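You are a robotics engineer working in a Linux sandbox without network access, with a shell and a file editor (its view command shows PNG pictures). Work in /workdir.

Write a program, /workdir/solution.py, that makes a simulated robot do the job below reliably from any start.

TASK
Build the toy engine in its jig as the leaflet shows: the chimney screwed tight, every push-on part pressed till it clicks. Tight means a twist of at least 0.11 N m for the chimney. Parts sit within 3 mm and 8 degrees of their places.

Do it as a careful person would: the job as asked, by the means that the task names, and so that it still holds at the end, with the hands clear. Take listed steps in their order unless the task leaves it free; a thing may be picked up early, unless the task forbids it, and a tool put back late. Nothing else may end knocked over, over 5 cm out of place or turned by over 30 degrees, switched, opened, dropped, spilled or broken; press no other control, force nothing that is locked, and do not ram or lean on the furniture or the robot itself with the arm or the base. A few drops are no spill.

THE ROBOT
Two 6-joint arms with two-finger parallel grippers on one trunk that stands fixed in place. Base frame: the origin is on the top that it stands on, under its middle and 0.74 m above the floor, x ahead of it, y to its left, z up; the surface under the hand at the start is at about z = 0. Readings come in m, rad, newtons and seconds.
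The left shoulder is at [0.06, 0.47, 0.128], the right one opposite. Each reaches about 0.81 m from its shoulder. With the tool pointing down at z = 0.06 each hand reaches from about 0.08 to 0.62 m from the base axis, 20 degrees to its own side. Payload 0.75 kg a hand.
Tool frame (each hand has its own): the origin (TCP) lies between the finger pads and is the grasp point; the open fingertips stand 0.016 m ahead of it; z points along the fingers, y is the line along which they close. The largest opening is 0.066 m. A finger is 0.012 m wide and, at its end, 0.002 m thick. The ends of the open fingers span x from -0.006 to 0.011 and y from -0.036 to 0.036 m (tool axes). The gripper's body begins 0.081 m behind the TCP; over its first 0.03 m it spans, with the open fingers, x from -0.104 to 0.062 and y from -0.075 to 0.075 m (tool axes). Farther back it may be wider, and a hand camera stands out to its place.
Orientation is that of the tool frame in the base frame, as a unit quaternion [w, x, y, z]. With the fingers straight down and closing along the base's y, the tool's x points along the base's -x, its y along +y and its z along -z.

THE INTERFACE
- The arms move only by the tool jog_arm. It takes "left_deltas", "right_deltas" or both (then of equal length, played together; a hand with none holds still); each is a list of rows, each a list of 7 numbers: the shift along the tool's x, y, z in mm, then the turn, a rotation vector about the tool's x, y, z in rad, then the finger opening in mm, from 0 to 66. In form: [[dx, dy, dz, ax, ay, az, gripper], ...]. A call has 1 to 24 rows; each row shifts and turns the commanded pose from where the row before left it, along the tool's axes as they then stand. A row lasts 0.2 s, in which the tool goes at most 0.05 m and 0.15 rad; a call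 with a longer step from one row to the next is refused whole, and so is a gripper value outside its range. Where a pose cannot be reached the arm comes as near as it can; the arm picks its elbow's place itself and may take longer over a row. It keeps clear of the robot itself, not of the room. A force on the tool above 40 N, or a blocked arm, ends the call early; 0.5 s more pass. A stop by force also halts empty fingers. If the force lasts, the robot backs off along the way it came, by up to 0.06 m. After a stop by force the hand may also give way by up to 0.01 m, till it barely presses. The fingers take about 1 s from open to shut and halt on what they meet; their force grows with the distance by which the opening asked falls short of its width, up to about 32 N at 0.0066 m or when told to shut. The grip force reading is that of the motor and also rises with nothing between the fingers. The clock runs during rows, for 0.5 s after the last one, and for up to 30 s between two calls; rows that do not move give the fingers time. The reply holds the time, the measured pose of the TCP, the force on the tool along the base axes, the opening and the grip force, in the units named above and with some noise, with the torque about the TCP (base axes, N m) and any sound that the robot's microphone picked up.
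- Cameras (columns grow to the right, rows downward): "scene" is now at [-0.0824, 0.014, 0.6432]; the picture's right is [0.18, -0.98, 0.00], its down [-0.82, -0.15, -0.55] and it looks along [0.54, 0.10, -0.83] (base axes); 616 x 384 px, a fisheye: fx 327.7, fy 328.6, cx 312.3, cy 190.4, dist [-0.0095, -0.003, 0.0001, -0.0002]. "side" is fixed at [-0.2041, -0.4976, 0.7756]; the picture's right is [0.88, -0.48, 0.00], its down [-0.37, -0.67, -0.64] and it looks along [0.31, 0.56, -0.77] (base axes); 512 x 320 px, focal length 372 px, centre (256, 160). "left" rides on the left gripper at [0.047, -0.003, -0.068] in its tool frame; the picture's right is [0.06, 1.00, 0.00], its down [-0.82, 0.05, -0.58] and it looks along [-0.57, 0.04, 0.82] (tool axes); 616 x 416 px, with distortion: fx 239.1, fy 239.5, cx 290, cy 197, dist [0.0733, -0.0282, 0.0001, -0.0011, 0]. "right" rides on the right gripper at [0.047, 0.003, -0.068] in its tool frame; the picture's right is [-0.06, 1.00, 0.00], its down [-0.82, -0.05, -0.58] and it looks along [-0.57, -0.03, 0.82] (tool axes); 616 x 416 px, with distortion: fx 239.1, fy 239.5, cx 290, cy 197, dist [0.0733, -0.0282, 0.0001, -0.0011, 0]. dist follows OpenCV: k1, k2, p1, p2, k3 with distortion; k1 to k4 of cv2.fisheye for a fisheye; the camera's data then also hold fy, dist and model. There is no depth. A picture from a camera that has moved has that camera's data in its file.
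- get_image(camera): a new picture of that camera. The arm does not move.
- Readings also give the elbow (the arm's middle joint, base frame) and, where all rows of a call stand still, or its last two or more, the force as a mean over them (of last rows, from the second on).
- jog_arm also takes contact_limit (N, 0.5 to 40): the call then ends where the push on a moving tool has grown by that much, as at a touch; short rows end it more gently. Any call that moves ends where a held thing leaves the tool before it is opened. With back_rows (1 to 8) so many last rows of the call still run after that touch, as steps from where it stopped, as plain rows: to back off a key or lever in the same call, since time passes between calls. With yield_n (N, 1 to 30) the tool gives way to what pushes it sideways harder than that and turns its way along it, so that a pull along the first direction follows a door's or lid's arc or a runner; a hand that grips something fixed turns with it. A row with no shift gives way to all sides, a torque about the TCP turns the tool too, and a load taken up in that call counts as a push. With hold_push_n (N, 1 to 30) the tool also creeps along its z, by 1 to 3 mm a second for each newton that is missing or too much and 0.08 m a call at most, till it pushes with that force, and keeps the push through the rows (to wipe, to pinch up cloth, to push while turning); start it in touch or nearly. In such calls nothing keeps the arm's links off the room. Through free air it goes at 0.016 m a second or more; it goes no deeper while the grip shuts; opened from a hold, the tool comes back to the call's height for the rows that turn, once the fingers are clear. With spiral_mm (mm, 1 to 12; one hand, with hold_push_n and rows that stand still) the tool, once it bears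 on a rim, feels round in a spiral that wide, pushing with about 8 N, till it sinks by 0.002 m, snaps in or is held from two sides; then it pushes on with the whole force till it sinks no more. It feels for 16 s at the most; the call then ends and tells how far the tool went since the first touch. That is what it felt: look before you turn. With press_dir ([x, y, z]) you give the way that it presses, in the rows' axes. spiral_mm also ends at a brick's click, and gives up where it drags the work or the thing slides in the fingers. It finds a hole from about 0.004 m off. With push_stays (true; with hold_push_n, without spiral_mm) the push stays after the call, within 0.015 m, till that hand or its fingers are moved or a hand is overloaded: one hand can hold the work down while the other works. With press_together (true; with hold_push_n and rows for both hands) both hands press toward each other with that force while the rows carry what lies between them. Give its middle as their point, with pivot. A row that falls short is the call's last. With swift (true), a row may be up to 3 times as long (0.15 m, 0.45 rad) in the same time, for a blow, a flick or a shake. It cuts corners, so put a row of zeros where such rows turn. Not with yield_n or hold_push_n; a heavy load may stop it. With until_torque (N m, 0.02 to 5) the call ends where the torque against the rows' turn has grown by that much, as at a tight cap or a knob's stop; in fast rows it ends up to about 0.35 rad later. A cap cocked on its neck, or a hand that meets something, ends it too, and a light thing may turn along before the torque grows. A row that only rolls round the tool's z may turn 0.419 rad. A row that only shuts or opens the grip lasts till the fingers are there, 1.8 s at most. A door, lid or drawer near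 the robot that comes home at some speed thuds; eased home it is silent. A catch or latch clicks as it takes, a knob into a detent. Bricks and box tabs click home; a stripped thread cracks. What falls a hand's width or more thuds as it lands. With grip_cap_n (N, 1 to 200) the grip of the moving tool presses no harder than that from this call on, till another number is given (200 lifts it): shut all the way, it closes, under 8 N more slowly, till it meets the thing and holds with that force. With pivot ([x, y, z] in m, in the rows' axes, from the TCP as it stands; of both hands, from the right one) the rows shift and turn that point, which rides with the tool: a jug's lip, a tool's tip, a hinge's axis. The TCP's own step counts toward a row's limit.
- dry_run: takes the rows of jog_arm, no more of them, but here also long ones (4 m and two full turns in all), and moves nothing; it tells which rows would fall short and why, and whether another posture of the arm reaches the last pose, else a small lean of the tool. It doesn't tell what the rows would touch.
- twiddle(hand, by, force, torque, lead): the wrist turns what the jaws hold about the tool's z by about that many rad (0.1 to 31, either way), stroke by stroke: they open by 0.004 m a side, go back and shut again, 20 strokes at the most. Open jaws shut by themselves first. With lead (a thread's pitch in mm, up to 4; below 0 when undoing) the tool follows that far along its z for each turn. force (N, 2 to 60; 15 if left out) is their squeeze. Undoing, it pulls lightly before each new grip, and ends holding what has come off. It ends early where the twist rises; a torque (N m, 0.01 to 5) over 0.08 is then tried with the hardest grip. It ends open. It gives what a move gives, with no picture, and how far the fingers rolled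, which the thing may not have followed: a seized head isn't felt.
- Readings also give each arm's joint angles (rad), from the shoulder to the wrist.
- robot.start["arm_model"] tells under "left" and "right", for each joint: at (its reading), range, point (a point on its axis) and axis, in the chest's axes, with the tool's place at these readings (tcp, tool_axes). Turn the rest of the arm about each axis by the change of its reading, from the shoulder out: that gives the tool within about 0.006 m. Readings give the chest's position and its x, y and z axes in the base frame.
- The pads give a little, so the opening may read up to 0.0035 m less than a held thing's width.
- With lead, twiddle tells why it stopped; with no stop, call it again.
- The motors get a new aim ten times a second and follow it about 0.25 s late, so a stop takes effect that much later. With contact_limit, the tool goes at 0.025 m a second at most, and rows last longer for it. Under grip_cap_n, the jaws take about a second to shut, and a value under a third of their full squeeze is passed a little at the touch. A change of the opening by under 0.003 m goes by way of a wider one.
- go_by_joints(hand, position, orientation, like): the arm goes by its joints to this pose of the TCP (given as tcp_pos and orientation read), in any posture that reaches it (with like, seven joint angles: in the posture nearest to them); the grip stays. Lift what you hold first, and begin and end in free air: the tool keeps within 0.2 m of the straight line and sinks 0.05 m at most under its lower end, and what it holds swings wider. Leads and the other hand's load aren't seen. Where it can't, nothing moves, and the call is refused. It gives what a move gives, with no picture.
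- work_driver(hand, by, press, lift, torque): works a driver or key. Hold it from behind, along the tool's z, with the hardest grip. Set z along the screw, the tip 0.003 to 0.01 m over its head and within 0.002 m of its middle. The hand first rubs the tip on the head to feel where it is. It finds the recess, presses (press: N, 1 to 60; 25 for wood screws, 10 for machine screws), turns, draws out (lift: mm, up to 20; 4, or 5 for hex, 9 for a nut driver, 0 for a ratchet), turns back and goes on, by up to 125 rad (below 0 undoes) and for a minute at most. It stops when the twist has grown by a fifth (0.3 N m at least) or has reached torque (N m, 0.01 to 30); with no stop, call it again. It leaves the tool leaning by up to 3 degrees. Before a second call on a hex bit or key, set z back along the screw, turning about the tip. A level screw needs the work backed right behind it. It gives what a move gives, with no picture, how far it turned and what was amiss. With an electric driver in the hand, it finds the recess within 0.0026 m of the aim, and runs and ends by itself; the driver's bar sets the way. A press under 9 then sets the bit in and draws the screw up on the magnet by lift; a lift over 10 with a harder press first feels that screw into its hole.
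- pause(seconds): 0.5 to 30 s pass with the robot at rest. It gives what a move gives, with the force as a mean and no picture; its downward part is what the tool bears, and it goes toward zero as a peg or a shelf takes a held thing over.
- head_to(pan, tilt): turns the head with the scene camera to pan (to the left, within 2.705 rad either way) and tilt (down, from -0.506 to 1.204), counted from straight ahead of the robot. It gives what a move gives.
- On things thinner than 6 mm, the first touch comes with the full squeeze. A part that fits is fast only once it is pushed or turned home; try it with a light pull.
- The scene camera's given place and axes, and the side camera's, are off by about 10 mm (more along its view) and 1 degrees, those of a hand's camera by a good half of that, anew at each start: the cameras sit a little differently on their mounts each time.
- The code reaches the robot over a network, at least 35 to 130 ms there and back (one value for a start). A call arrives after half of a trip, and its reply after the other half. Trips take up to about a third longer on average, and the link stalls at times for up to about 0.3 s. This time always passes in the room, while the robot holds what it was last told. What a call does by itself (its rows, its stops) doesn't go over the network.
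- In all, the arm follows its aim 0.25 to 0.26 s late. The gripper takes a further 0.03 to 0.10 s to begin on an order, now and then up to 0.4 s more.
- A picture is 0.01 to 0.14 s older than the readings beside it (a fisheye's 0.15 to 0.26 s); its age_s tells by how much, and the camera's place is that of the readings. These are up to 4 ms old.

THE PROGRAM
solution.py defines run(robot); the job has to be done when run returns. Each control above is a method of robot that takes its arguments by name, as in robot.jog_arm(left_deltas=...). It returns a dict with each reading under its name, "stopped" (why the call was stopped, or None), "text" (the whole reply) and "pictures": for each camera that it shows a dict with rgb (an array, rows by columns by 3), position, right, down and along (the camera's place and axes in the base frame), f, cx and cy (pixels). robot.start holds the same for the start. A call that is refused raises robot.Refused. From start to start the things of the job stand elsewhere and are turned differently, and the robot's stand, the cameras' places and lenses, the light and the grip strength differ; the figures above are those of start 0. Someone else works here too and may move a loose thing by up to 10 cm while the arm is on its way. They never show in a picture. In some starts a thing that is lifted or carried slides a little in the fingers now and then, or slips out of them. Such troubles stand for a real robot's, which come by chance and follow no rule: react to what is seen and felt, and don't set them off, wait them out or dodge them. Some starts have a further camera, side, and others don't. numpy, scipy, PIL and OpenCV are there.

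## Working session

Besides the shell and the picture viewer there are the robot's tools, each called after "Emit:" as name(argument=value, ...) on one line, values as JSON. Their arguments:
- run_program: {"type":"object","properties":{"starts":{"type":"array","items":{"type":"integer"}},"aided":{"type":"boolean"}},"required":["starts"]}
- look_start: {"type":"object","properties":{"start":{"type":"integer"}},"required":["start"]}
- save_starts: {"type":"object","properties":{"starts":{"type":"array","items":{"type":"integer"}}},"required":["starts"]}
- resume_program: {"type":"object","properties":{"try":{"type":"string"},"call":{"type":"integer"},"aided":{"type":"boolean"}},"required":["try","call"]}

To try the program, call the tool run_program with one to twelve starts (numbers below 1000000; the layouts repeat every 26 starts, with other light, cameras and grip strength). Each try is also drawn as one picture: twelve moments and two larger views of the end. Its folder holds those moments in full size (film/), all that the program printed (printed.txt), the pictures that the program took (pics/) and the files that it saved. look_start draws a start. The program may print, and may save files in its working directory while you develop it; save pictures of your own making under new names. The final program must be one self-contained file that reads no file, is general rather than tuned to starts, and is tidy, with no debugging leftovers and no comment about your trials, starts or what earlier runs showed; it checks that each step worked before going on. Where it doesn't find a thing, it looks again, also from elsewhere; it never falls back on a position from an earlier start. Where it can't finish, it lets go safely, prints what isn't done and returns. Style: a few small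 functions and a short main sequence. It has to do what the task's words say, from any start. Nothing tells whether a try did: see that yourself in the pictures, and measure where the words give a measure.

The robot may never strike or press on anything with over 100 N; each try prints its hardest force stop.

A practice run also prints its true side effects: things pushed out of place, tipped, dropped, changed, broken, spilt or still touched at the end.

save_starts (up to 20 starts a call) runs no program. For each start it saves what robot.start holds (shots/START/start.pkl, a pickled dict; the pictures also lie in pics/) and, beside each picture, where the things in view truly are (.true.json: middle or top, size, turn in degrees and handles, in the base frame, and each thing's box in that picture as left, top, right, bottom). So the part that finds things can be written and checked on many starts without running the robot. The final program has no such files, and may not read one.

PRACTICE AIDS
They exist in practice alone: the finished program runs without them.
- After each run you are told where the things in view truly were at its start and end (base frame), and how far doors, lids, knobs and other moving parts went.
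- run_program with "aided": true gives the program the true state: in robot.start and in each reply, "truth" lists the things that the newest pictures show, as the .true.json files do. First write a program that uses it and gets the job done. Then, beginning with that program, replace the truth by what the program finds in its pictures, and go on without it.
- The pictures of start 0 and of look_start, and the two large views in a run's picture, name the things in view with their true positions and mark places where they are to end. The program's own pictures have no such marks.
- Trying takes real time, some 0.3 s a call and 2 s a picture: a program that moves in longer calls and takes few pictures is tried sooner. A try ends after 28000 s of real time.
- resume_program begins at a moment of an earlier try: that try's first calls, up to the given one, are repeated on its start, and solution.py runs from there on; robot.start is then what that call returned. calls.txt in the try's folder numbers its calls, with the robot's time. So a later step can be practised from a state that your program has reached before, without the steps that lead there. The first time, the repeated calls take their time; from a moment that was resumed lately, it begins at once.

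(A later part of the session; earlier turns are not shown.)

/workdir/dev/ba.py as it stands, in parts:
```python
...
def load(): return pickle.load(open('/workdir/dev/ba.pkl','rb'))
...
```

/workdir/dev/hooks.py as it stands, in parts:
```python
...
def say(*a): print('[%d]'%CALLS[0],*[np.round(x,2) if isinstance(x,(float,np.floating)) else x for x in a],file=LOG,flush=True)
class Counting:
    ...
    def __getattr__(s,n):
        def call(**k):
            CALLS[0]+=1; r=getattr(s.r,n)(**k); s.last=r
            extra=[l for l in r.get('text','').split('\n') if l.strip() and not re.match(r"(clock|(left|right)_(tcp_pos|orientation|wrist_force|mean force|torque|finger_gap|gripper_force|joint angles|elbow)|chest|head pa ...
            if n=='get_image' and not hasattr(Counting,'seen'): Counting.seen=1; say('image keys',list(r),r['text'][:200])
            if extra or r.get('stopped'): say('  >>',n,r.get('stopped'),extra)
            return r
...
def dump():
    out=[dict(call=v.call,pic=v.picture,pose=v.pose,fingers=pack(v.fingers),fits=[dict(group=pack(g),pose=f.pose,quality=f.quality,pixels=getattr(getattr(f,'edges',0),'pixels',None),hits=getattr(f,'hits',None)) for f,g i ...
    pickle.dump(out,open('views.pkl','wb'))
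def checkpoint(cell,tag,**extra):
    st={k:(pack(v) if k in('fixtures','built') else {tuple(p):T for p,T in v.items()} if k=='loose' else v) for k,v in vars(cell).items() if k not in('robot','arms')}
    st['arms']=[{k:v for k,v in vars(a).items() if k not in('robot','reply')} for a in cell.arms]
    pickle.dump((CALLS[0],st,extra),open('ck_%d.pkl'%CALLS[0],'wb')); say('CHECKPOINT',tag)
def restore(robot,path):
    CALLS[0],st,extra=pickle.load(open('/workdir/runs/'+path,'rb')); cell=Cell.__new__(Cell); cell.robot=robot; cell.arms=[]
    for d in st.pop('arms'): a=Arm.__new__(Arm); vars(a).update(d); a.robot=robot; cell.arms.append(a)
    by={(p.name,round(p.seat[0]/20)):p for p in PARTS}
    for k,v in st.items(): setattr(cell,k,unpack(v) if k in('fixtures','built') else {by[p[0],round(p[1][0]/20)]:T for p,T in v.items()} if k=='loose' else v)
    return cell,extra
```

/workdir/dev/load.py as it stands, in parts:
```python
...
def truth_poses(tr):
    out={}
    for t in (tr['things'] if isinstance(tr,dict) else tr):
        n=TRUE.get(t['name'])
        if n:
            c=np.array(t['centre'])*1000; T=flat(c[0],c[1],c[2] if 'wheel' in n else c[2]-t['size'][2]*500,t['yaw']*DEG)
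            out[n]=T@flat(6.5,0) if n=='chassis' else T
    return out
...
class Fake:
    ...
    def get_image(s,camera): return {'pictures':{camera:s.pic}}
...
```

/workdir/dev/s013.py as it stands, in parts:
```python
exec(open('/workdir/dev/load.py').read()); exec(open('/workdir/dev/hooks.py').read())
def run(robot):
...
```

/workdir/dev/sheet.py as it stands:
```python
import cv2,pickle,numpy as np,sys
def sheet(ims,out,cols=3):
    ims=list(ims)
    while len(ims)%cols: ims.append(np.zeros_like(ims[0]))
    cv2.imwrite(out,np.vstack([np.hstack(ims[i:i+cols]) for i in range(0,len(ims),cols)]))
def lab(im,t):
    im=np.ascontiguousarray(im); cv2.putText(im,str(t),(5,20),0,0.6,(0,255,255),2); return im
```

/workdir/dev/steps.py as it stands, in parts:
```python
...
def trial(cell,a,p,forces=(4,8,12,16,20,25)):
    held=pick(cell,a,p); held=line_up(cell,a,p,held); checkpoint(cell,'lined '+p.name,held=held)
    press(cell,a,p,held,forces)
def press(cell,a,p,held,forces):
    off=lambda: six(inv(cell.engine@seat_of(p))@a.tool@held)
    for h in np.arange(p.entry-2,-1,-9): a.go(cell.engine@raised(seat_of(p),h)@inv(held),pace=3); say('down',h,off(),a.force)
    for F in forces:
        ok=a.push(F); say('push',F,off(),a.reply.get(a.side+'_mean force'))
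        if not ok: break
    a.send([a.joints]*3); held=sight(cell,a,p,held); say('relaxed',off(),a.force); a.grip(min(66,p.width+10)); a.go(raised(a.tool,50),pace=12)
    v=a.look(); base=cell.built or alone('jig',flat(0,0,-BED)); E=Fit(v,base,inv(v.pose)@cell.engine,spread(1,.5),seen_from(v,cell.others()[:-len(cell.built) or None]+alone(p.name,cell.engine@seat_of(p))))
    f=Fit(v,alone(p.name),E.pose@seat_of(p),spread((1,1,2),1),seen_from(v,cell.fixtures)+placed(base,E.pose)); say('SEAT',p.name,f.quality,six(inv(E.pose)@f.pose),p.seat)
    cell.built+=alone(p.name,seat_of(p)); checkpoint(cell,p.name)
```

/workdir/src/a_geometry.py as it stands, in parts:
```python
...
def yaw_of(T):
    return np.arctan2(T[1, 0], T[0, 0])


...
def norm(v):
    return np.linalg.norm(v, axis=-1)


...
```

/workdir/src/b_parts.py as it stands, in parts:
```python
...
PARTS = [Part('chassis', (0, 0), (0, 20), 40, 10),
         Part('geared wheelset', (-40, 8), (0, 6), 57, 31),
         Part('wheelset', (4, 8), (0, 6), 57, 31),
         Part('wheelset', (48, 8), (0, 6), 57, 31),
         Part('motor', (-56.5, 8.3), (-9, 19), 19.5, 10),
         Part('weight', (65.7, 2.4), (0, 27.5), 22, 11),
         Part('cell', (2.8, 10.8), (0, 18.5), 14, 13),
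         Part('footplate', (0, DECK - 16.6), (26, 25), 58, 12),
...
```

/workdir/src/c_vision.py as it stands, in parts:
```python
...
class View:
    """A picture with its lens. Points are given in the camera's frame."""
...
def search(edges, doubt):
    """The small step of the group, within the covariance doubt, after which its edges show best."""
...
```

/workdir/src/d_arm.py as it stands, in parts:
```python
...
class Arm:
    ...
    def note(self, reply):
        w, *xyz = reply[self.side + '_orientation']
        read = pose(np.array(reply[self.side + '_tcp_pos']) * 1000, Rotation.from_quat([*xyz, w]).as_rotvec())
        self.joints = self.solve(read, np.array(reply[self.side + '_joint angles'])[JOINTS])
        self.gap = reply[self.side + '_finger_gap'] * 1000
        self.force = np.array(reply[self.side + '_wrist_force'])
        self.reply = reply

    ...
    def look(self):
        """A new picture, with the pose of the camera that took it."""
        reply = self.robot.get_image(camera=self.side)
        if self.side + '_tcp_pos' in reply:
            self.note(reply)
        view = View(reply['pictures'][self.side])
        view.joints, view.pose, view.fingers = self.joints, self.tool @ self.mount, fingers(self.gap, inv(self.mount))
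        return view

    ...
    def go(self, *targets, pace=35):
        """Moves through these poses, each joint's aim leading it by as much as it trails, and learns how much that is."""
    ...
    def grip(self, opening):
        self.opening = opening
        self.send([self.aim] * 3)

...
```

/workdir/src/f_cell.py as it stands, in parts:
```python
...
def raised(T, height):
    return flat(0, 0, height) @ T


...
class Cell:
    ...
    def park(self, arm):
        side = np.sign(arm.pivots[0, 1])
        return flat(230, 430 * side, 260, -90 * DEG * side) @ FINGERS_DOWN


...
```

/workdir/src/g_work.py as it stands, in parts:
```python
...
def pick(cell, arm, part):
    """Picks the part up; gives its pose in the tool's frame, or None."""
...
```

```bash
cd /workdir; cat runs/019_start0/log.txt | sed 's/  */ /g' | cut -c1-250 | grep -v -e miss
```

```text
[117] image keys ['stopped', 'text', 'taken', 'truth', 'pictures'] taken
[127] gripped 55.5 [-0.85 -0.2 0.58 0.03 0.1 0.1 ] [-1.11 -0.12 1.46 0.19 0.02 0.2 ]
[129] sight wheelset held 0.74 [-0.08 0.03 -0.06 -0.1 0.01 0.07] engine 0.58 [-0.46 1.45 -0.46 0.05 0.03 0.21]
[135] sight wheelset held 0.77 [-0.03 0. 0.01 -0.03 -0. -0.02] engine 0.59 [ 0.29 -0.1 0.05 -0.02 -0.01 -0.05]
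[138] sight wheelset held 0.75 [-0. -0. 0. -0.02 0. -0.02] engine 0.60 [-0.22 -0.09 0.01 -0.02 0.05 -0. ]
[138] CHECKPOINT lined wheelset
[139] down 29 [ 0.49 -0.01 31.91 0.06 -0.38 0.01] [ 0.2 -2. 2.4]
[140] down 20 [ 1.73 0.53 22.76 0.08 -0.37 0.01] [-0.4 -1.7 2.9]
[141] down 11 [-0.34 0.06 10.66 -0.04 0.28 -0.06] [-0.1 1. 0.4]
[142] down 2 [ 0.1 0.27 2.03 0.17 -0.19 -0.04] [ 0.6 -0.7 1.5]
[143] push 3 [-0.77 0.15 0.65 0.01 -0.19 -0.03] [0.26, 0.83, 6.56]
[144] push 6 [-0.67 0.15 0.56 0.01 -0.19 -0.03] [0.62, -0.88, 12.58]
[145] push 10 [-0.75 0.15 0.57 -0.07 -0.27 0.06] [0.54, -4.41, 16.98]
[146] push 15 [-0.85 0.08 0.43 0.02 -0.51 0.16] [1.06, -4.87, 22.45]
[147] push 20 [-0.95 0.08 0.43 0.02 -0.51 0.24] [0.45, -2.21, 27.41]
[148] push 25 [-0.93 0.08 0.34 -0.06 -0.6 0.16] [1.4, -6.08, 35.13]
[150] sight wheelset held 0.72 [ 0.06 0.02 0.03 -0. -0.01 0.01] engine 0.53 [-0.28 0.24 0.43 0.03 0.06 -0.04]
[150] relaxed [-0.7 -0.23 0.24 -0.09 -0.67 0.21] [ 0.1 -0.3 -0.9]
[153] SEAT wheelset 0.75 [ 3.43 -0.33 7.7 -0. -0.01 0.41] (4, 8)
[153] CHECKPOINT wheelset
[162] gripped 55.7 [-0.45 0.06 -0.43 -0.17 -0.13 0.4 ] [ 0.25 -0.26 1.24 -0.4 -0.13 0.46]
[164] sight wheelset held 0.70 [-0.08 0. 0.03 -0.02 -0. -0.09] engine 0.55 [-0.06 -0.1 0.6 -0.01 0.02 0.02]
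[168] sight wheelset held 0.70 [ 0. -0. 0.01 -0.03 0. -0.04] engine 0.54 [-0.04 0.23 -0.16 0.04 0.04 -0. ]
[168] CHECKPOINT lined wheelset
[169] down 29 [-0.29 0.22 29.04 -0.13 0.15 -0.14] [ 0. -1.5 2.2]
[170] down 20 [-0.43 -0.01 19.86 -0.1 0.16 -0.14] [-0.1 -1.3 1.9]
[171] down 11 [-0.15 -0.3 9.85 0.01 -0.22 0.47] [ 1.2 -1.5 1.8]
[172] down 2 [ 0.38 -0.03 2.97 0.1 0.02 0.11] [-0.4 -1. 2.5]
[173] push 3 [-1.11 -0.26 -0.11 0.03 0.26 0.14] [-1.08, 6.02, 3.21]
[174] push 6 [-1.11 -0.26 -0.21 0.03 0.26 0.14] [0.18, -1.0, 12.06]
[175] push 10 [-1.09 -0.26 -0.29 -0.05 0.18 0.14] [0.57, -0.75, 16.37]
[176] push 15 [-1.08 -0.26 -0.28 -0.13 0.1 0.14] [0.48, -2.23, 21.96]
[177] push 20 [-1.07 -0.26 -0.38 -0.13 0.1 0.15] [-0.19, 5.07, 25.2]
[178] push 25 [-1.16 -0.3 -0.34 -0.29 0.25 0.13] [-0.45, 3.18, 30.78]
[180] sight wheelset held 0.69 [-0.01 -0.01 0.02 -0.03 -0. 0.04] engine 0.53 [-0.76 0.16 0.03 -0.06 0.08 -0.07]
[180] relaxed [-0.43 -0.5 -0.01 -0.18 0.09 0.16] [-1.1 6.8 -0.8]
[183] SEAT wheelset 0.74 [47.6 -0.54 7.53 0.09 -0.01 0.18] (48, 8)
[183] CHECKPOINT wheelset
[194] gripped 18.5 [-0.69 0.63 -0.31 -0.1 -0.15 0.02] [-0.06 -0.21 0.78 -0.24 -0.13 -0.02]
[196] sight motor held 0.56 [-0.29 -0.12 -0.08 0.03 -0.08 -0.01] engine 0.60 [-0.08 -1.01 -0.91 -0.07 0.03 -0.02]
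[201] sight motor held 0.62 [ 0.05 -0.09 -0. 0.03 -0.01 -0. ] engine 0.59 [-0.27 -0.21 -0.11 -0.05 0.03 0.03]
[203] sight motor held 0.59 [-0.01 -0.05 -0.01 0.03 -0.03 0.02] engine 0.61 [-0.29 -0.04 0.09 -0.04 -0.02 0.06]
[203] CHECKPOINT lined motor
[204] down 8 [ 0.65 -0.38 8.88 -0.25 -0.04 0.04] [ 0.1 -1.2 2. ]
[205] push 3 [-0.75 -0.89 6.64 -0.24 0.29 0.06] [0.34, -0.37, 1.57]
[206] push 6 [-0.84 -1.46 4.54 -0.23 0.3 -0.08] [0.85, -3.51, 5.11]
[207] push 10 [-1.01 -0.7 0.75 -0.12 0.2 -0.61] [2.3, -6.82, 6.42]
[208] push 15 [-1.05 -0.67 0.27 -0.11 0.04 -0.6 ] [2.03, -5.36, 17.07]
[209] push 20 [-0.88 -0.46 -0.82 -0.02 -0.19 -0.42] [2.15, -6.9, 24.34]
[210] push 25 [-1.02 -0.3 -2.4 -0. -0.35 -0.4 ] [1.96, -4.75, 25.29]
[212] sight motor held 0.51 [ 1.13 0.11 0.22 -0.03 0.33 -0.07] engine 0.59 [-0.08 0.21 0.13 -0. -0.11 -0.07]
[212] relaxed [ 0.2 -0.54 -1.9 0.05 0.01 -0.39] [ 1.6 -4. 1.2]
[215] SEAT motor 0.06 [-57.38 -0.23 7.23 0.09 -0.29 0.09] (-56.5, 8.3)
[215] CHECKPOINT motor
```

```bash
cd /workdir; python dev/show.py 019 203,212r,215r,183r 2.4 150,450,20,270 2
```

```text
(no output)
```

View /workdir/pics/t.png

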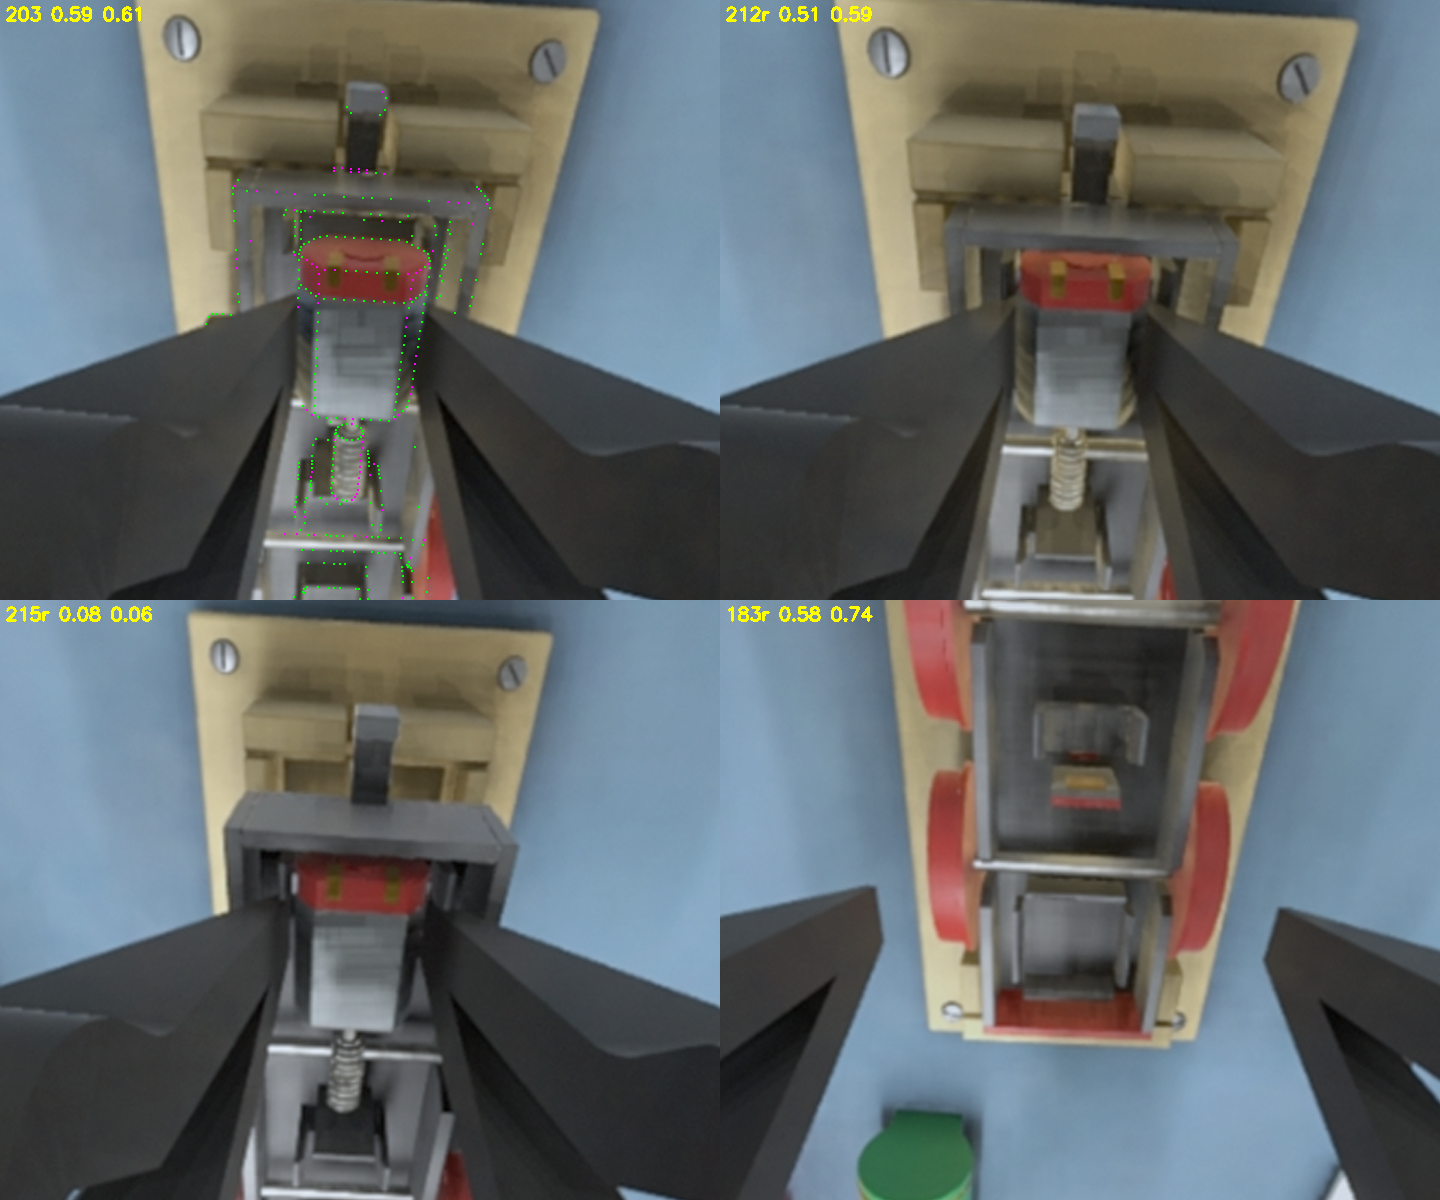

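```bash
cd /workdir; sed -n '1,2p;115,118p' runs/019_start0/calls.txt; tail -2 runs/019_start0/calls.txt; python - <<'E'
s=open('src/b_parts.py').read()
s=s.replace("(-9, 19), 19.5, 10)","(-9, 20.5), 19.5, 10)").replace("(0, 27.5), 22, 11)","(0, 29), 22, 11)").replace("(0, 18.5), 14, 13)","(0, 19.5), 14, 13)")
s=s.replace("(-40, 8)","(-40, 7.7)").replace("(4, 8)","(4, 7.7)").replace("(48, 8)","(48, 7.7)")
open('src/b_parts.py','w').write(s)
s=open('dev/steps.py').read()
s=s.replace("a.grip(min(66,p.width+10)); a.go(raised(a.tool,50),pace=12)","a.grip(min(66,a.gap+4)); T=a.tool; say('open',a.gap); a.go(raised(T,14),pace=4); say('up',six(inv(T)@a.tool)); a.opening=min(66,a.gap+16); a.go(raised(T,50),pace=12)")
s=s.replace("held=pick(cell,a,p); ","held=pick(cell,a,p); assert held is not None; ")
open('dev/steps.py','w').write(s)
s=open('dev/hooks.py').read()
s=s.replace("            if n=='get_image' and not hasattr(Counting,'seen'): Counting.seen=1; say('image keys',list(r),r['text'][:200])\n","            extra+=[l for l in r.get('text','').split('\\n') if re.search('click|sound|hear|thud|crack|micro',l) and l not in extra]\n")
open('dev/hooks.py','w').write(s)
s=open('src/d_arm.py').read()
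s=s.replace("""        reply = self.robot.get_image(camera=self.side)
        if self.side + '_tcp_pos' in reply:
            self.note(reply)
        view = View(reply['pictures'][self.side])
""","""        view = View(self.robot.get_image(camera=self.side)['pictures'][self.side])
""")
open('src/d_arm.py','w').write(s)
E
cat > solution.py <<'E'
for f in ('load','hooks','steps'): exec(open('/workdir/dev/%s.py'%f).read())
def run(robot):
    robot=Counting(robot)
    try: main(robot)
    finally: dump()
def main(robot):
    cell,x=restore(robot,'019_start0/ck_183.pkl'); L,R=cell.arms
    for p in PARTS[4:7]: trial(cell,L,p,(3,6,10,14))
    L.go(raised(L.tool,60),cell.park(L)); checkpoint(cell,'parked')
    p=PARTS[7]; held=pick(cell,R,p); checkpoint(cell,'picked',held=held); R.go(raised(R.tool,100))
E
```

```text
1 4.8 s jog_arm
2 9.0 s jog_arm
115 167.5 s get_image
116 171.0 s jog_arm
117 171.0 s get_image
118 173.2 s jog_arm
216 314.0 s jog_arm
217 314.1 s get_image
```

Emit:
resume_program(try="019_start0", call=183, aided=true)

```text
start 0: the program ran to its end; ended at 447 s after 140 calls; force stops 26, the hardest at 67 N; side effects: loco plate is still touched; picture: runs/020_start0/film.png
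truly, at the start (base frame, m): engine chassis middle [0.041, 0.218, 0.012], turned -92.0 degrees; geared wheelset middle [0.14, 0.26, 0.026], turned -90.0 degrees; plain wheelset middle [0.14, 0.312, 0.026], turned -90.0 degrees; plain wheelset middle [0.14, 0.208, 0.026], turned -90.0 degrees; engine motor middle [0.243, 0.106, 0.008], turned -106.0 degrees; ballast weight middle [0.251, 0.272, 0.011], turned -56.0 degrees; green boiler middle [0.116, -0.173, 0.025], turned -94.0 degrees; green cell middle [0.153, 0.377, 0.007], turned -119.0 degrees; red footplate middle [0.033, -0.177, 0.035], turned -93.0 degrees; chimney middle [0.247, -0.082, 0.015], turned -101.0 degrees; yellow dome middle [0.275, -0.217, 0.009], turned -60.0 degrees; headlamp middle [0.171, -0.298, 0.009], turned -109.0 degrees; blue cab middle [0.084, -0.314, 0.022], turned -106.0 degrees; cab roof middle [0.297, -0.164, 0.007], turned -91.0 degrees; coal bunker middle [0.376, -0.173, 0.012], turned -68.0 degrees; engine leaflet middle [0.413, 0.096, 0.133], turned -89.0 degrees
truly, at the end (base frame, m): engine chassis middle [0.165, 0.027, 0.034], turned -90.0 degrees; geared wheelset middle [0.165, 0.06, 0.03], turned -90.0 degrees; plain wheelset middle [0.165, 0.017, 0.03], turned -89.0 degrees; plain wheelset middle [0.164, -0.027, 0.03], turned -90.0 degrees; engine motor middle [0.165, 0.077, 0.038], turned -90.0 degrees; ballast weight middle [0.166, -0.045, 0.036], turned -90.0 degrees; green boiler middle [0.116, -0.173, 0.025], turned -94.0 degrees; green cell middle [0.153, 0.377, 0.007], turned -119.0 degrees; red footplate middle [0.034, -0.179, 0.134], turned -92.0 degrees; chimney middle [0.247, -0.082, 0.015], turned -101.0 degrees; yellow dome middle [0.275, -0.217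, 0.009], turned -60.0 degrees; headlamp middle [0.171, -0.298, 0.009], turned -109.0 degrees; blue cab middle [0.084, -0.314, 0.022], turned -106.0 degrees; cab roof middle [0.297, -0.164, 0.007], turned -91.0 degrees; coal bunker middle [0.376, -0.173, 0.012], turned -68.0 degrees; engine leaflet middle [0.417, 0.094, 0.133], turned -90.0 degrees
```

```bash
cd /workdir; cat runs/020_start0/log.txt | sed 's/  */ /g' | cut -c1-250 | grep -v -e miss
```

```text
[192] gripped 18.4 [-0.78 0.56 0.03 -0.09 -0.15 -0.11] [-0.96 -0.25 0.7 -0. -0.11 0.62]
[194] sight motor held 0.61 [-0.07 -0.02 0.06 0.02 0.04 0.03] engine 0.60 [-0.65 -1.16 -0.79 -0.06 0.01 -0.06]
[199] sight motor held 0.66 [-0.03 -0.01 0.01 0.01 0.04 0.06] engine 0.61 [-0. -0.04 0.11 -0.04 -0.06 0.06]
[199] CHECKPOINT lined motor
[200] down 8 [ 1.19 0.37 7.74 -0.12 0.04 0.1 ] [-0.3 -0.7 3.3]
[201] push 3 [ 0.09 -0.04 3.22 -0.18 0.45 0.13] [-0.26, 1.24, 0.83]
[202] push 6 [-0.67 -0.1 0.03 -0.33 0.77 -0.02] [0.2, -2.17, 5.11]
[203] push 10 [-0.65 0.09 -0.38 -0.16 0.61 -0.01] [-0.24, -0.7, 16.93]
[204] push 14 [-0.65 0.18 -0.48 -0.16 0.61 -0.17] [0.11, -2.95, 20.14]
[206] sight motor held 0.61 [ 0.07 0.02 0.11 0.01 -0.35 0.03] engine 0.59 [-0.08 0.08 -0.26 -0.01 -0.04 -0.05]
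[206] relaxed [-0.04 0.2 0.05 -0.14 0.14 -0.09] [ 0. -5.2 2.2]
[207] open 22.4
[208] up [ 1.15 -0.03 -12. -0.02 0.06 0.11]
[210] SEAT motor 0.64 [-56.57 0.13 8.93 0.07 -0.05 -0.1 ] (-56.5, 8.3)
[210] CHECKPOINT motor
[219] gripped 21.1 [ 0.13 0.37 -0.18 -0.12 -0.14 0.07] [ 0.24 -0.44 0.07 -0.17 -0.01 0.01]
[221] sight weight held 0.45 [-0.18 -0.08 0.13 0.02 0.02 0.01] engine 0.46 [ 0.87 1.39 0.7 0.05 0.01 -0.08]
[227] sight weight held 0.40 [ 0.02 -0. 0.02 0.01 0.01 -0. ] engine 0.46 [-0.04 -0.02 -0.25 -0.01 0.05 -0.01]
[230] sight weight held 0.51 [-0.06 0.01 0.01 0. 0.02 -0.01] engine 0.48 [ 0.1 -0.05 0.04 -0.01 0.02 0.01]
[230] CHECKPOINT lined weight
[231] down 9 [-0.89 0.14 10.15 0.03 -0.07 -0.03] [1. 0.2 1.6]
[232] down 0 [-0.2 0.08 0.81 -0.04 0.18 -0.04] [-0.2 -0.3 1.3]
[233] push 3 [ 0.49 -0.08 -0.28 -0.03 0.02 -0.03] [-0.43, 2.89, 6.68]
[234] push 6 [ 0.44 -0.01 -0.27 -0.11 -0.07 -0.18] [-0.56, 1.06, 12.28]
[235] push 10 [ 0.44 -0.01 -0.27 -0.11 -0.07 -0.18] [0.27, -4.02, 17.6]
[236] push 14 [ 0.37 -0.02 -0.26 -0.12 0.09 -0.19] [-1.62, 6.86, 18.13]
[238] sight weight held 0.71 [ 0.32 -0. 0.2 0.01 0.12 0.01] engine 0.49 [ 0.36 0.11 0.06 -0. -0.05 0.07]
[238] relaxed [ 0.36 -0.2 -0.24 -0.27 0.25 -0.26] [ 0.4 -2. 1.5]
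[239] open 25.0
[240] up [ -0.07 0.58 -10.05 0.27 0.38 0.13]
[242] SEAT weight 0.69 [65.54 0.1 2.26 0.02 0.01 -0.03] (65.7, 2.4)
[242] CHECKPOINT weight
[243] >> jog_arm stopped in row 17 (left hand): the arm was blocked; the commanded pose is now the measured one ['the left upper arm leant on something, up to 13 N', 'stops so far: 1', 'stopped in row 17 (left hand): the arm was blocked; the commande
[245] >> jog_arm None ["left hand out of reach, approached as far as the arm can: row 4 (row 4: the arm would meet the robot's body; short by 0.006 m and 0.0 rad)", 'stops so far: 1']
[246] >> jog_arm None ["left hand out of reach, approached as far as the arm can: row 3 (row 3: the arm would meet the robot's body; short by 0.003 m and 0.0 rad)", 'stops so far: 1']
[247] >> jog_arm None ["left hand out of reach, approached as far as the arm can: row 4 (row 4: the arm would meet the robot's body; short by 0.003 m and 0.0 rad)", 'stops so far: 1']
[248] >> jog_arm None ["left hand out of reach, approached as far as the arm can: row 4 (row 4: the arm would meet the robot's body; short by 0.004 m and 0.0 rad)", 'stops so far: 1']
[249] >> jog_arm None ["left hand out of reach, approached as far as the arm can: row 4 (row 4: the arm would meet the robot's body; short by 0.004 m and 0.0 rad)", 'stops so far: 1']
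[250] >> jog_arm None ["left hand out of reach, approached as far as the arm can: row 4 (row 4: the arm would meet the robot's body; short by 0.004 m and 0.0 rad)", 'stops so far: 1']
[252] >> jog_arm None ["left hand out of reach, approached as far as the arm can: row 2 (row 2: the arm would meet the robot's body; short by 0.008 m and 0.0 rad)", 'stops so far: 1']
[253] >> jog_arm None ["left hand out of reach, approached as far as the arm can: row 6 (row 6: the arm would meet the robot's body; short by 0.004 m and 0.0 rad)", 'stops so far: 1']
[254] >> jog_arm None ["left hand out of reach, approached as far as the arm can: row 6 (row 6: the arm would meet the robot's body; short by 0.003 m and 0.0 rad)", 'stops so far: 1']
[255] >> jog_arm None ["left hand out of reach, approached as far as the arm can: row 6 (row 6: the arm would meet the robot's body; short by 0.003 m and 0.0 rad)", 'stops so far: 1']
[256] >> jog_arm None ["left hand out of reach, approached as far as the arm can: row 7 (row 7: the arm would meet the robot's body; short by 0.003 m and 0.0 rad)", 'stops so far: 1']
[257] >> jog_arm None ["left hand out of reach, approached as far as the arm can: row 6 (row 6: the arm would meet the robot's body; short by 0.003 m and 0.0 rad)", 'stops so far: 1']
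[258] >> jog_arm None ['stops so far: 1']
[259] gripped 0.1 [ -5.76 7.14 -49.87 3.06 0.49 -0.99] [ -6.02 6.84 -49.76 3.17 0.29 -0.48]
[260] >> jog_arm stopped in row 9 (left hand): the force on the tool passed its limit at 49 N (the readings are from after the stop); the commanded pose is now the measured one ['stops so far: 2, the hardest at 49 N', 'stopped in row 9 (left hand): t
[261] sight cell held 0.00 [-0. 0. -0. -0. -0. 0.] engine 0.00 [ 0. -0. -0. 0. 0. -0.]
[262] >> jog_arm stopped in row 3 (left hand): the force on the tool passed its limit at 44 N (the readings are from after the stop); the commanded pose is now the measured one ['stops so far: 3, the hardest at 49 N', 'stopped in row 3 (left hand): t
[263] >> jog_arm stopped in row 3 (left hand): the force on the tool passed its limit at 49 N (the readings are from after the stop); the commanded pose is now the measured one ["left hand out of reach, approached as far as the arm can: row 3 (row 3:
[264] >> jog_arm stopped in row 3 (left hand): the force on the tool passed its limit at 42 N (the readings are from after the stop); the commanded pose is now the measured one ["left hand out of reach, approached as far as the arm can: row 2 (row 2:
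[265] >> jog_arm None ["left hand out of reach, approached as far as the arm can: row 2 (row 2: the arm would meet the robot's body; short by 0.037 m and 0.017 rad)", 'stops so far: 5, the hardest at 49 N']
[266] >> jog_arm stopped in row 4 (left hand): the force on the tool passed its limit at 55 N (the readings are from after the stop); the commanded pose is now the measured one ['stops so far: 6, the hardest at 55 N', 'stopped in row 4 (left hand): t
[267] >> jog_arm None ["left hand out of reach, approached as far as the arm can: row 1 (row 1: the arm would meet the robot's body; short by 0.033 m and 0.017 rad)", 'stops so far: 6, the hardest at 55 N']
[268] >> jog_arm stopped in row 3 (left hand): the force on the tool passed its limit at 56 N (the readings are from after the stop); the commanded pose is now the measured one ['stops so far: 7, the hardest at 56 N', 'stopped in row 3 (left hand): t
[269] sight cell held 0.00 [-0. 0. -0. -0. -0. -0.] engine 0.00 [ 0. 0. 0. 0. -0. 0.]
[270] >> jog_arm None ["left hand out of reach, approached as far as the arm can: row 1 (row 1: the arm would meet the robot's body; short by 0.043 m and 0.017 rad)", 'stops so far: 7, the hardest at 56 N']
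[271] >> jog_arm stopped in row 4 (left hand): the force on the tool passed its limit at 67 N (the readings are from after the stop); the commanded pose is now the measured one ['stops so far: 8, the hardest at 67 N', 'stopped in row 4 (left hand): t
[272] >> jog_arm None ["left hand out of reach, approached as far as the arm can: row 1 (row 1: the arm would meet the robot's body; short by 0.045 m and 0.017 rad)", 'stops so far: 8, the hardest at 67 N']
[273] >> jog_arm stopped in row 4 (left hand): the force on the tool passed its limit at 45 N (the readings are from after the stop); the commanded pose is now the measured one ['stops so far: 9, the hardest at 67 N', 'stopped in row 4 (left hand): t
[274] >> jog_arm None ["left hand out of reach, approached as far as the arm can: row 1 (row 1: the arm would meet the robot's body; short by 0.045 m and 0.017 rad)", 'stops so far: 9, the hardest at 67 N']
[275] >> jog_arm stopped in row 4 (left hand): the force on the tool passed its limit at 46 N (the readings are from after the stop); the commanded pose is now the measured one ['stops so far: 10, the hardest at 67 N', 'stopped in row 4 (left hand): 
[276] >> jog_arm None ["left hand out of reach, approached as far as the arm can: row 1 (row 1: the arm would meet the robot's body; short by 0.044 m and 0.017 rad)", 'stops so far: 10, the hardest at 67 N']
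[277] >> jog_arm stopped in row 4 (left hand): the force on the tool passed its limit at 54 N (the readings are from after the stop); the commanded pose is now the measured one ['stops so far: 11, the hardest at 67 N', 'stopped in row 4 (left hand): 
[278] >> jog_arm None ["left hand out of reach, approached as far as the arm can: row 1 (row 1: the arm would meet the robot's body; short by 0.047 m and 0.017 rad)", 'stops so far: 11, the hardest at 67 N']
[279] >> jog_arm stopped in row 3 (left hand): the force on the tool passed its limit at 45 N (the readings are from after the stop); the commanded pose is now the measured one ['stops so far: 12, the hardest at 67 N', 'stopped in row 3 (left hand): 
[280] sight cell held 0.00 [ 0. 0. -0. -0. 0. 0.] engine 0.00 [-0. 0. -0. -0. -0. 0.]
[281] >> jog_arm None ["left hand out of reach, approached as far as the arm can: row 1 (row 1: the arm would meet the robot's body; short by 0.045 m and 0.017 rad)", 'stops so far: 12, the hardest at 67 N']
[282] >> jog_arm stopped in row 4 (left hand): the force on the tool passed its limit at 52 N (the readings are from after the stop); the commanded pose is now the measured one ['stops so far: 13, the hardest at 67 N', 'stopped in row 4 (left hand): 
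[283] >> jog_arm None ["left hand out of reach, approached as far as the arm can: row 1 (row 1: the arm would meet the robot's body; short by 0.044 m and 0.017 rad)", 'stops so far: 13, the hardest at 67 N']
[284] >> jog_arm stopped in row 4 (left hand): the force on the tool passed its limit at 53 N (the readings are from after the stop); the commanded pose is now the measured one ['stops so far: 14, the hardest at 67 N', 'stopped in row 4 (left hand): 
[285] >> jog_arm None ["left hand out of reach, approached as far as the arm can: row 1 (row 1: the arm would meet the robot's body; short by 0.046 m and 0.017 rad)", 'stops so far: 14, the hardest at 67 N']
[286] >> jog_arm stopped in row 4 (left hand): the force on the tool passed its limit at 59 N (the readings are from after the stop); the commanded pose is now the measured one ['stops so far: 15, the hardest at 67 N', 'stopped in row 4 (left hand): 
[287] >> jog_arm None ["left hand out of reach, approached as far as the arm can: row 1 (row 1: the arm would meet the robot's body; short by 0.044 m and 0.017 rad)", 'stops so far: 15, the hardest at 67 N']
[288] >> jog_arm stopped in row 4 (left hand): the force on the tool passed its limit at 59 N (the readings are from after the stop); the commanded pose is now the measured one ['stops so far: 16, the hardest at 67 N', 'stopped in row 4 (left hand): 
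[289] >> jog_arm None ["left hand out of reach, approached as far as the arm can: row 1 (row 1: the arm would meet the robot's body; short by 0.043 m and 0.017 rad)", 'stops so far: 16, the hardest at 67 N']
[290] >> jog_arm stopped in row 4 (left hand): the force on the tool passed its limit at 62 N (the readings are from after the stop); the commanded pose is now the measured one ['stops so far: 17, the hardest at 67 N', 'stopped in row 4 (left hand): 
[291] sight cell held 0.00 [-0. -0. -0. 0. -0. -0.] engine 0.00 [-0. -0. 0. 0. -0. -0.]
[292] >> jog_arm None ["left hand out of reach, approached as far as the arm can: row 1 (row 1: the arm would meet the robot's body; short by 0.046 m and 0.017 rad)", 'stops so far: 17, the hardest at 67 N']
[293] >> jog_arm stopped in row 4 (left hand): the force on the tool passed its limit at 53 N (the readings are from after the stop); the commanded pose is now the measured one ['stops so far: 18, the hardest at 67 N', 'stopped in row 4 (left hand): 
[294] >> jog_arm None ["left hand out of reach, approached as far as the arm can: row 1 (row 1: the arm would meet the robot's body; short by 0.046 m and 0.017 rad)", 'stops so far: 18, the hardest at 67 N']
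[295] >> jog_arm stopped in row 4 (left hand): the force on the tool passed its limit at 46 N (the readings are from after the stop); the commanded pose is now the measured one ['stops so far: 19, the hardest at 67 N', 'stopped in row 4 (left hand): 
[296] >> jog_arm None ["left hand out of reach, approached as far as the arm can: row 1 (row 1: the arm would meet the robot's body; short by 0.043 m and 0.017 rad)", 'stops so far: 19, the hardest at 67 N']
[297] >> jog_arm stopped in row 4 (left hand): the force on the tool passed its limit at 62 N (the readings are from after the stop); the commanded pose is now the measured one ['stops so far: 20, the hardest at 67 N', 'stopped in row 4 (left hand): 
[298] >> jog_arm None ["left hand out of reach, approached as far as the arm can: row 1 (row 1: the arm would meet the robot's body; short by 0.046 m and 0.017 rad)", 'stops so far: 20, the hardest at 67 N']
[299] >> jog_arm stopped in row 4 (left hand): the force on the tool passed its limit at 51 N (the readings are from after the stop); the commanded pose is now the measured one ['stops so far: 21, the hardest at 67 N', 'stopped in row 4 (left hand): 
[300] >> jog_arm None ["left hand out of reach, approached as far as the arm can: row 1 (row 1: the arm would meet the robot's body; short by 0.047 m and 0.017 rad)", 'stops so far: 21, the hardest at 67 N']
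[301] >> jog_arm stopped in row 4 (left hand): the force on the tool passed its limit at 61 N (the readings are from after the stop); the commanded pose is now the measured one ['stops so far: 22, the hardest at 67 N', 'stopped in row 4 (left hand): 
[301] CHECKPOINT lined cell
[302] >> jog_arm None ["left hand out of reach, approached as far as the arm can: row 1 (row 1: the arm would meet the robot's body; short by 0.045 m and 0.017 rad)", 'stops so far: 22, the hardest at 67 N']
[303] >> jog_arm stopped in row 5 (left hand): the force on the tool passed its limit at 57 N (the readings are from after the stop); the commanded pose is now the measured one ['stops so far: 23, the hardest at 67 N', 'stopped in row 5 (left hand): 
[303] down 11 [-315.22 61.74 -87. 13.92 -9.38 -15.32] [-0.8 0.3 8.3]
[304] >> jog_arm None ["left hand out of reach, approached as far as the arm can: row 1 (row 1: the arm would meet the robot's body; short by 0.044 m and 0.017 rad)", 'stops so far: 23, the hardest at 67 N']
[305] >> jog_arm stopped in row 5 (left hand): the force on the tool passed its limit at 61 N (the readings are from after the stop); the commanded pose is now the measured one ['stops so far: 24, the hardest at 67 N', 'stopped in row 5 (left hand): 
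[305] down 2 [-314.81 62.45 -86.68 14.01 -9.46 -15.32] [ 1.2 -0.6 -0.4]
[306] >> jog_arm None ["left hand out of reach, approached as far as the arm can: row 1 (row 1: the arm would meet the robot's body; short by 0.035 m and 0.017 rad)", 'stops so far: 24, the hardest at 67 N']
[306] push 3 [-315.22 61.66 -87.17 14.09 -9.54 -15.31] None
[307] >> jog_arm stopped in row 2 (left hand): the force on the tool passed its limit at 46 N (the readings are from after the stop); the commanded pose is now the measured one ['stops so far: 25, the hardest at 67 N', 'stopped in row 2 (left hand): 
[307] push 6 [-315.41 62.19 -87.09 14. -9.58 -14.32] None
[308] >> jog_arm None ["left hand out of reach, approached as far as the arm can: row 1 (row 1: the arm would meet the robot's body; short by 0.037 m and 0.017 rad)", 'stops so far: 25, the hardest at 67 N']
[309] sight cell held 0.00 [-0. -0. -0. 0. -0. 0.] engine 0.00 [ 0. -0. 0. 0. -0. -0.]
[309] relaxed [-315.74 61.73 -86.96 14.26 -9.68 -14.82] [ 2.3 -3.4 3.6]
[310] >> jog_arm None ['stops so far: 25, the hardest at 67 N']
[310] open 3.7
[311] >> jog_arm stopped in row 4 (left hand): the force on the tool passed its limit at 51 N (the readings are from after the stop); the commanded pose is now the measured one ['stops so far: 26, the hardest at 67 N', 'stopped in row 4 (left hand): 
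[311] up [-0.08 1.18 -0.17 -0.67 -0.05 -0.04]
[312] >> jog_arm None ["left hand out of reach, approached as far as the arm can: row 1 (row 1: the arm would meet the robot's body; short by 0.045 m and 0.017 rad)", 'stops so far: 26, the hardest at 67 N']
[313] SEAT cell 0.0 [ 2.8 0. 10.8 -0. 0. 0. ] (2.8, 10.8)
[313] CHECKPOINT cell
[314] >> jog_arm stopped in row 3 (left hand): the force on the tool passed its limit at 45 N (the readings are from after the stop); the commanded pose is now the measured one ['stops so far: 27, the hardest at 67 N', 'stopped in row 3 (left hand): 
[314] CHECKPOINT parked
[315] >> jog_arm None ['stops so far: 27, the hardest at 67 N']
[317] >> jog_arm None ['stops so far: 27, the hardest at 67 N']
[318] >> jog_arm None ['stops so far: 27, the hardest at 67 N']
[320] >> jog_arm None ['stops so far: 27, the hardest at 67 N']
[321] >> jog_arm None ['stops so far: 27, the hardest at 67 N']
[322] gripped 56.8 [-0.41 -0.39 -0.07 0.15 -0.18 0.15] [-0.38 0.19 0.05 -0.11 -0.03 0.19]
[322] CHECKPOINT picked
[323] >> jog_arm None ['stops so far: 27, the hardest at 67 N']
```

```bash
cd /workdir; ls runs/020_start0/film | head -20; grep -m1 "243\]" runs/020_start0/log.txt; python - <<'E'
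exec(open('/workdir/dev/load.py').read())
fs=sorted(glob.glob('runs/020_start0/film/*')); print([cv2.imread(f).shape for f in fs[:3]])
d=pickle.load(open('/workdir/shots/0/start.pkl','rb')); print(d['arm_model']['left'])
E
```

```text
00_167s.png
01_187s.png
02_197s.png
03_220s.png
04_248s.png
05_277s.png
06_292s.png
07_324s.png
08_360s.png
09_400s.png
10_421s.png
11_447s.png
[243]   >> jog_arm stopped in row 17 (left hand): the arm was blocked; the commanded pose is now the measured one ['the left upper arm leant on something, up to 13 N', 'stops so far: 1', 'stopped in row 17 (left hand): the arm was blocked; the commanded pose is now the measured one']
[(400, 640, 3), (400, 640, 3), (400, 640, 3)]
{'at': [0.9629, 0.64507, 0.0, 0.56252, 0.00035, 1.9518, 0.95766], 'range': [[-3.05433, 3.05433], [-1.81514, 1.22173], [0.0, 0.0], [0.03491, 3.10669], [-3.05433, 3.05433], [-1.8326, 2.19911], [-3.05433, 3.05433]], 'point': [[0.06, 0.47, -0.048], [0.06, 0.47, 0.0], [0.06, 0.47, 0.0], [0.1902, 0.2829, 0.204], [0.297, 0.1294, 0.275], [0.3503, 0.0527, 0.3106], [0.3492, 0.0542, 0.2058]], 'axis': [[0.0, 0.0, -1.0], [0.8209, 0.5711, 0.0], [0.0, 0.0, 0.0], [0.8209, 0.5711, 0.0], [-0.5339, 0.7673, -0.3553], [0.821, 0.571, -0.0004], [0.0105, -0.0144, 0.9998]], 'slides': [False, False, False, False, False, False, False], 'tcp': [0.3483, 0.0556, 0.1108], 'tool_axes': [[-0.9999, 0.0045, 0.0098], [0.0046, 0.9999, 0.0144], [-0.0097, 0.0144, -0.9998]]}
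```

View /workdir/runs/020_start0/film.png

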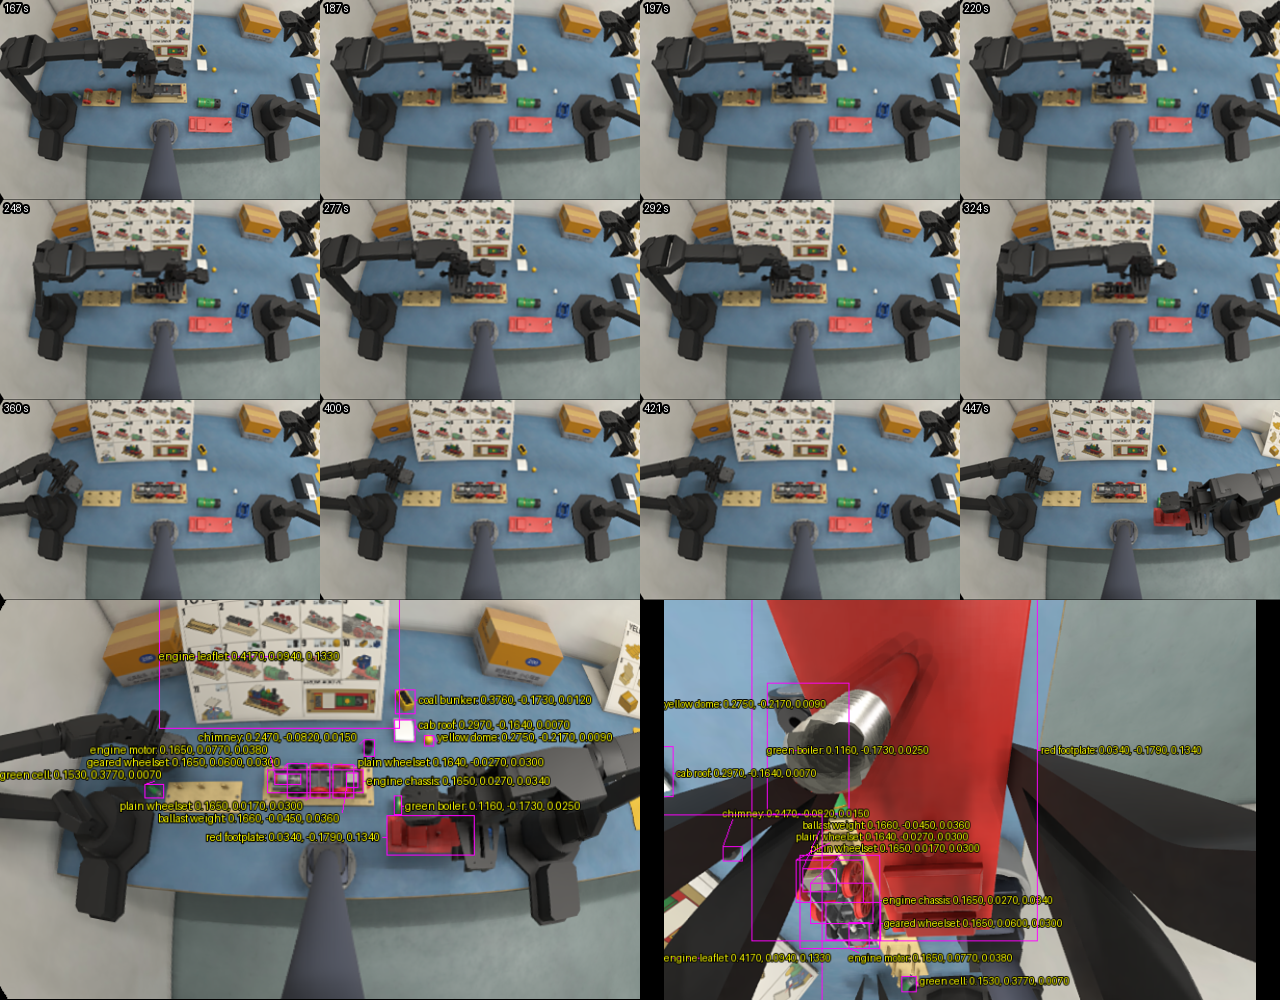

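```bash
cd /workdir; cat > dev/lay.py <<'E'
exec(open('/workdir/dev/load.py').read())
def layout(s):
    T={}
    for f in sorted(glob.glob('/workdir/shots/%d/pics/*.true.json'%s)): T.update(truth_poses(json.load(open(f))))
    return T
if __name__=='__main__':
  for s in range(26):
    T=layout(s); o=[]
    for n,P in T.items():
        if 'wheel' in n or n=='leaflet': continue
        r=min(norm(P[:2,3]-(60,470)),norm(P[:2,3]-(60,-470))); p=norm(P[:2,3])
        if r<200 or p<170 or r>520: o.append('%s(%d,%d,%d) r%d p%d'%(n,P[0,3],P[1,3],yaw_of(P)/DEG,r,p))
    print(s,len(T),'; '.join(o))
E
python dev/lay.py
```

```text
0 15 cell(153,377,-119) r131 p406; cab(84,-314,-106) r157 p325
1 15 
2 15 chassis(44,279,-69) r190 p283; boiler(86,-57,-85) r413 p103
3 15 chassis(16,147,-105) r325 p148; cab(197,-333,-106) r193 p386
4 15 chassis(58,292,-100) r177 p298; cab(140,-348,-113) r145 p375
5 15 
6 15 chassis(9,165,-78) r308 p165; cell(229,375,-51) r193 p439; footplate(49,-148,-109) r322 p155; cab(125,-323,-62) r160 p346
7 15 chassis(55,140,-88) r329 p150; cell(162,377,-76) r138 p410; cab(136,-333,-100) r156 p359
8 15 cell(204,398,-117) r160 p447
9 15 chassis(-4,168,-91) r308 p168
10 15 chassis(47,287,-82) r182 p291; boiler(78,-92,-84) r378 p120; cell(174,382,-69) r144 p419; cab(195,-326,-115) r197 p379
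11 15 cab(200,-348,-98) r185 p401
12 15 footplate(33,-164,-76) r307 p167
13 15 cab(152,-342,-114) r157 p374
14 15 chassis(55,296,-102) r173 p301
15 15 footplate(10,-166,-98) r308 p166
16 14 motor(-67,-86,87) r404 p109; cell(19,-328,106) r147 p328; cab(230,367,77) r198 p433
17 15 cell(200,334,-75) r195 p389; footplate(30,-149,-96) r322 p151; cab(100,-295,-74) r179 p311
18 15 cell(183,379,-59) r153 p420; footplate(35,-150,-81) r320 p154; cab(100,-305,-81) r169 p320
19 15 chassis(5,158,-92) r316 p158; footplate(38,-155,-72) r315 p159
20 15 footplate(-1,-165,-88) r311 p165; headlamp(137,-286,-106) r199 p317; cab(35,-316,-69) r156 p317
21 15 
22 15 cell(174,390,-94) r139 p427; cab(155,-326,-82) r172 p360
23 15 chassis(2,151,-93) r323 p151; cab(180,-335,-96) r180 p380
24 14 boiler(17,-124,-79) r348 p125; cell(113,334,-72) r145 p352; footplate(-3,-288,-104) r192 p288; cab(206,-377,-105) r173 p429
25 15 cab(169,-331,-67) r176 p371
```

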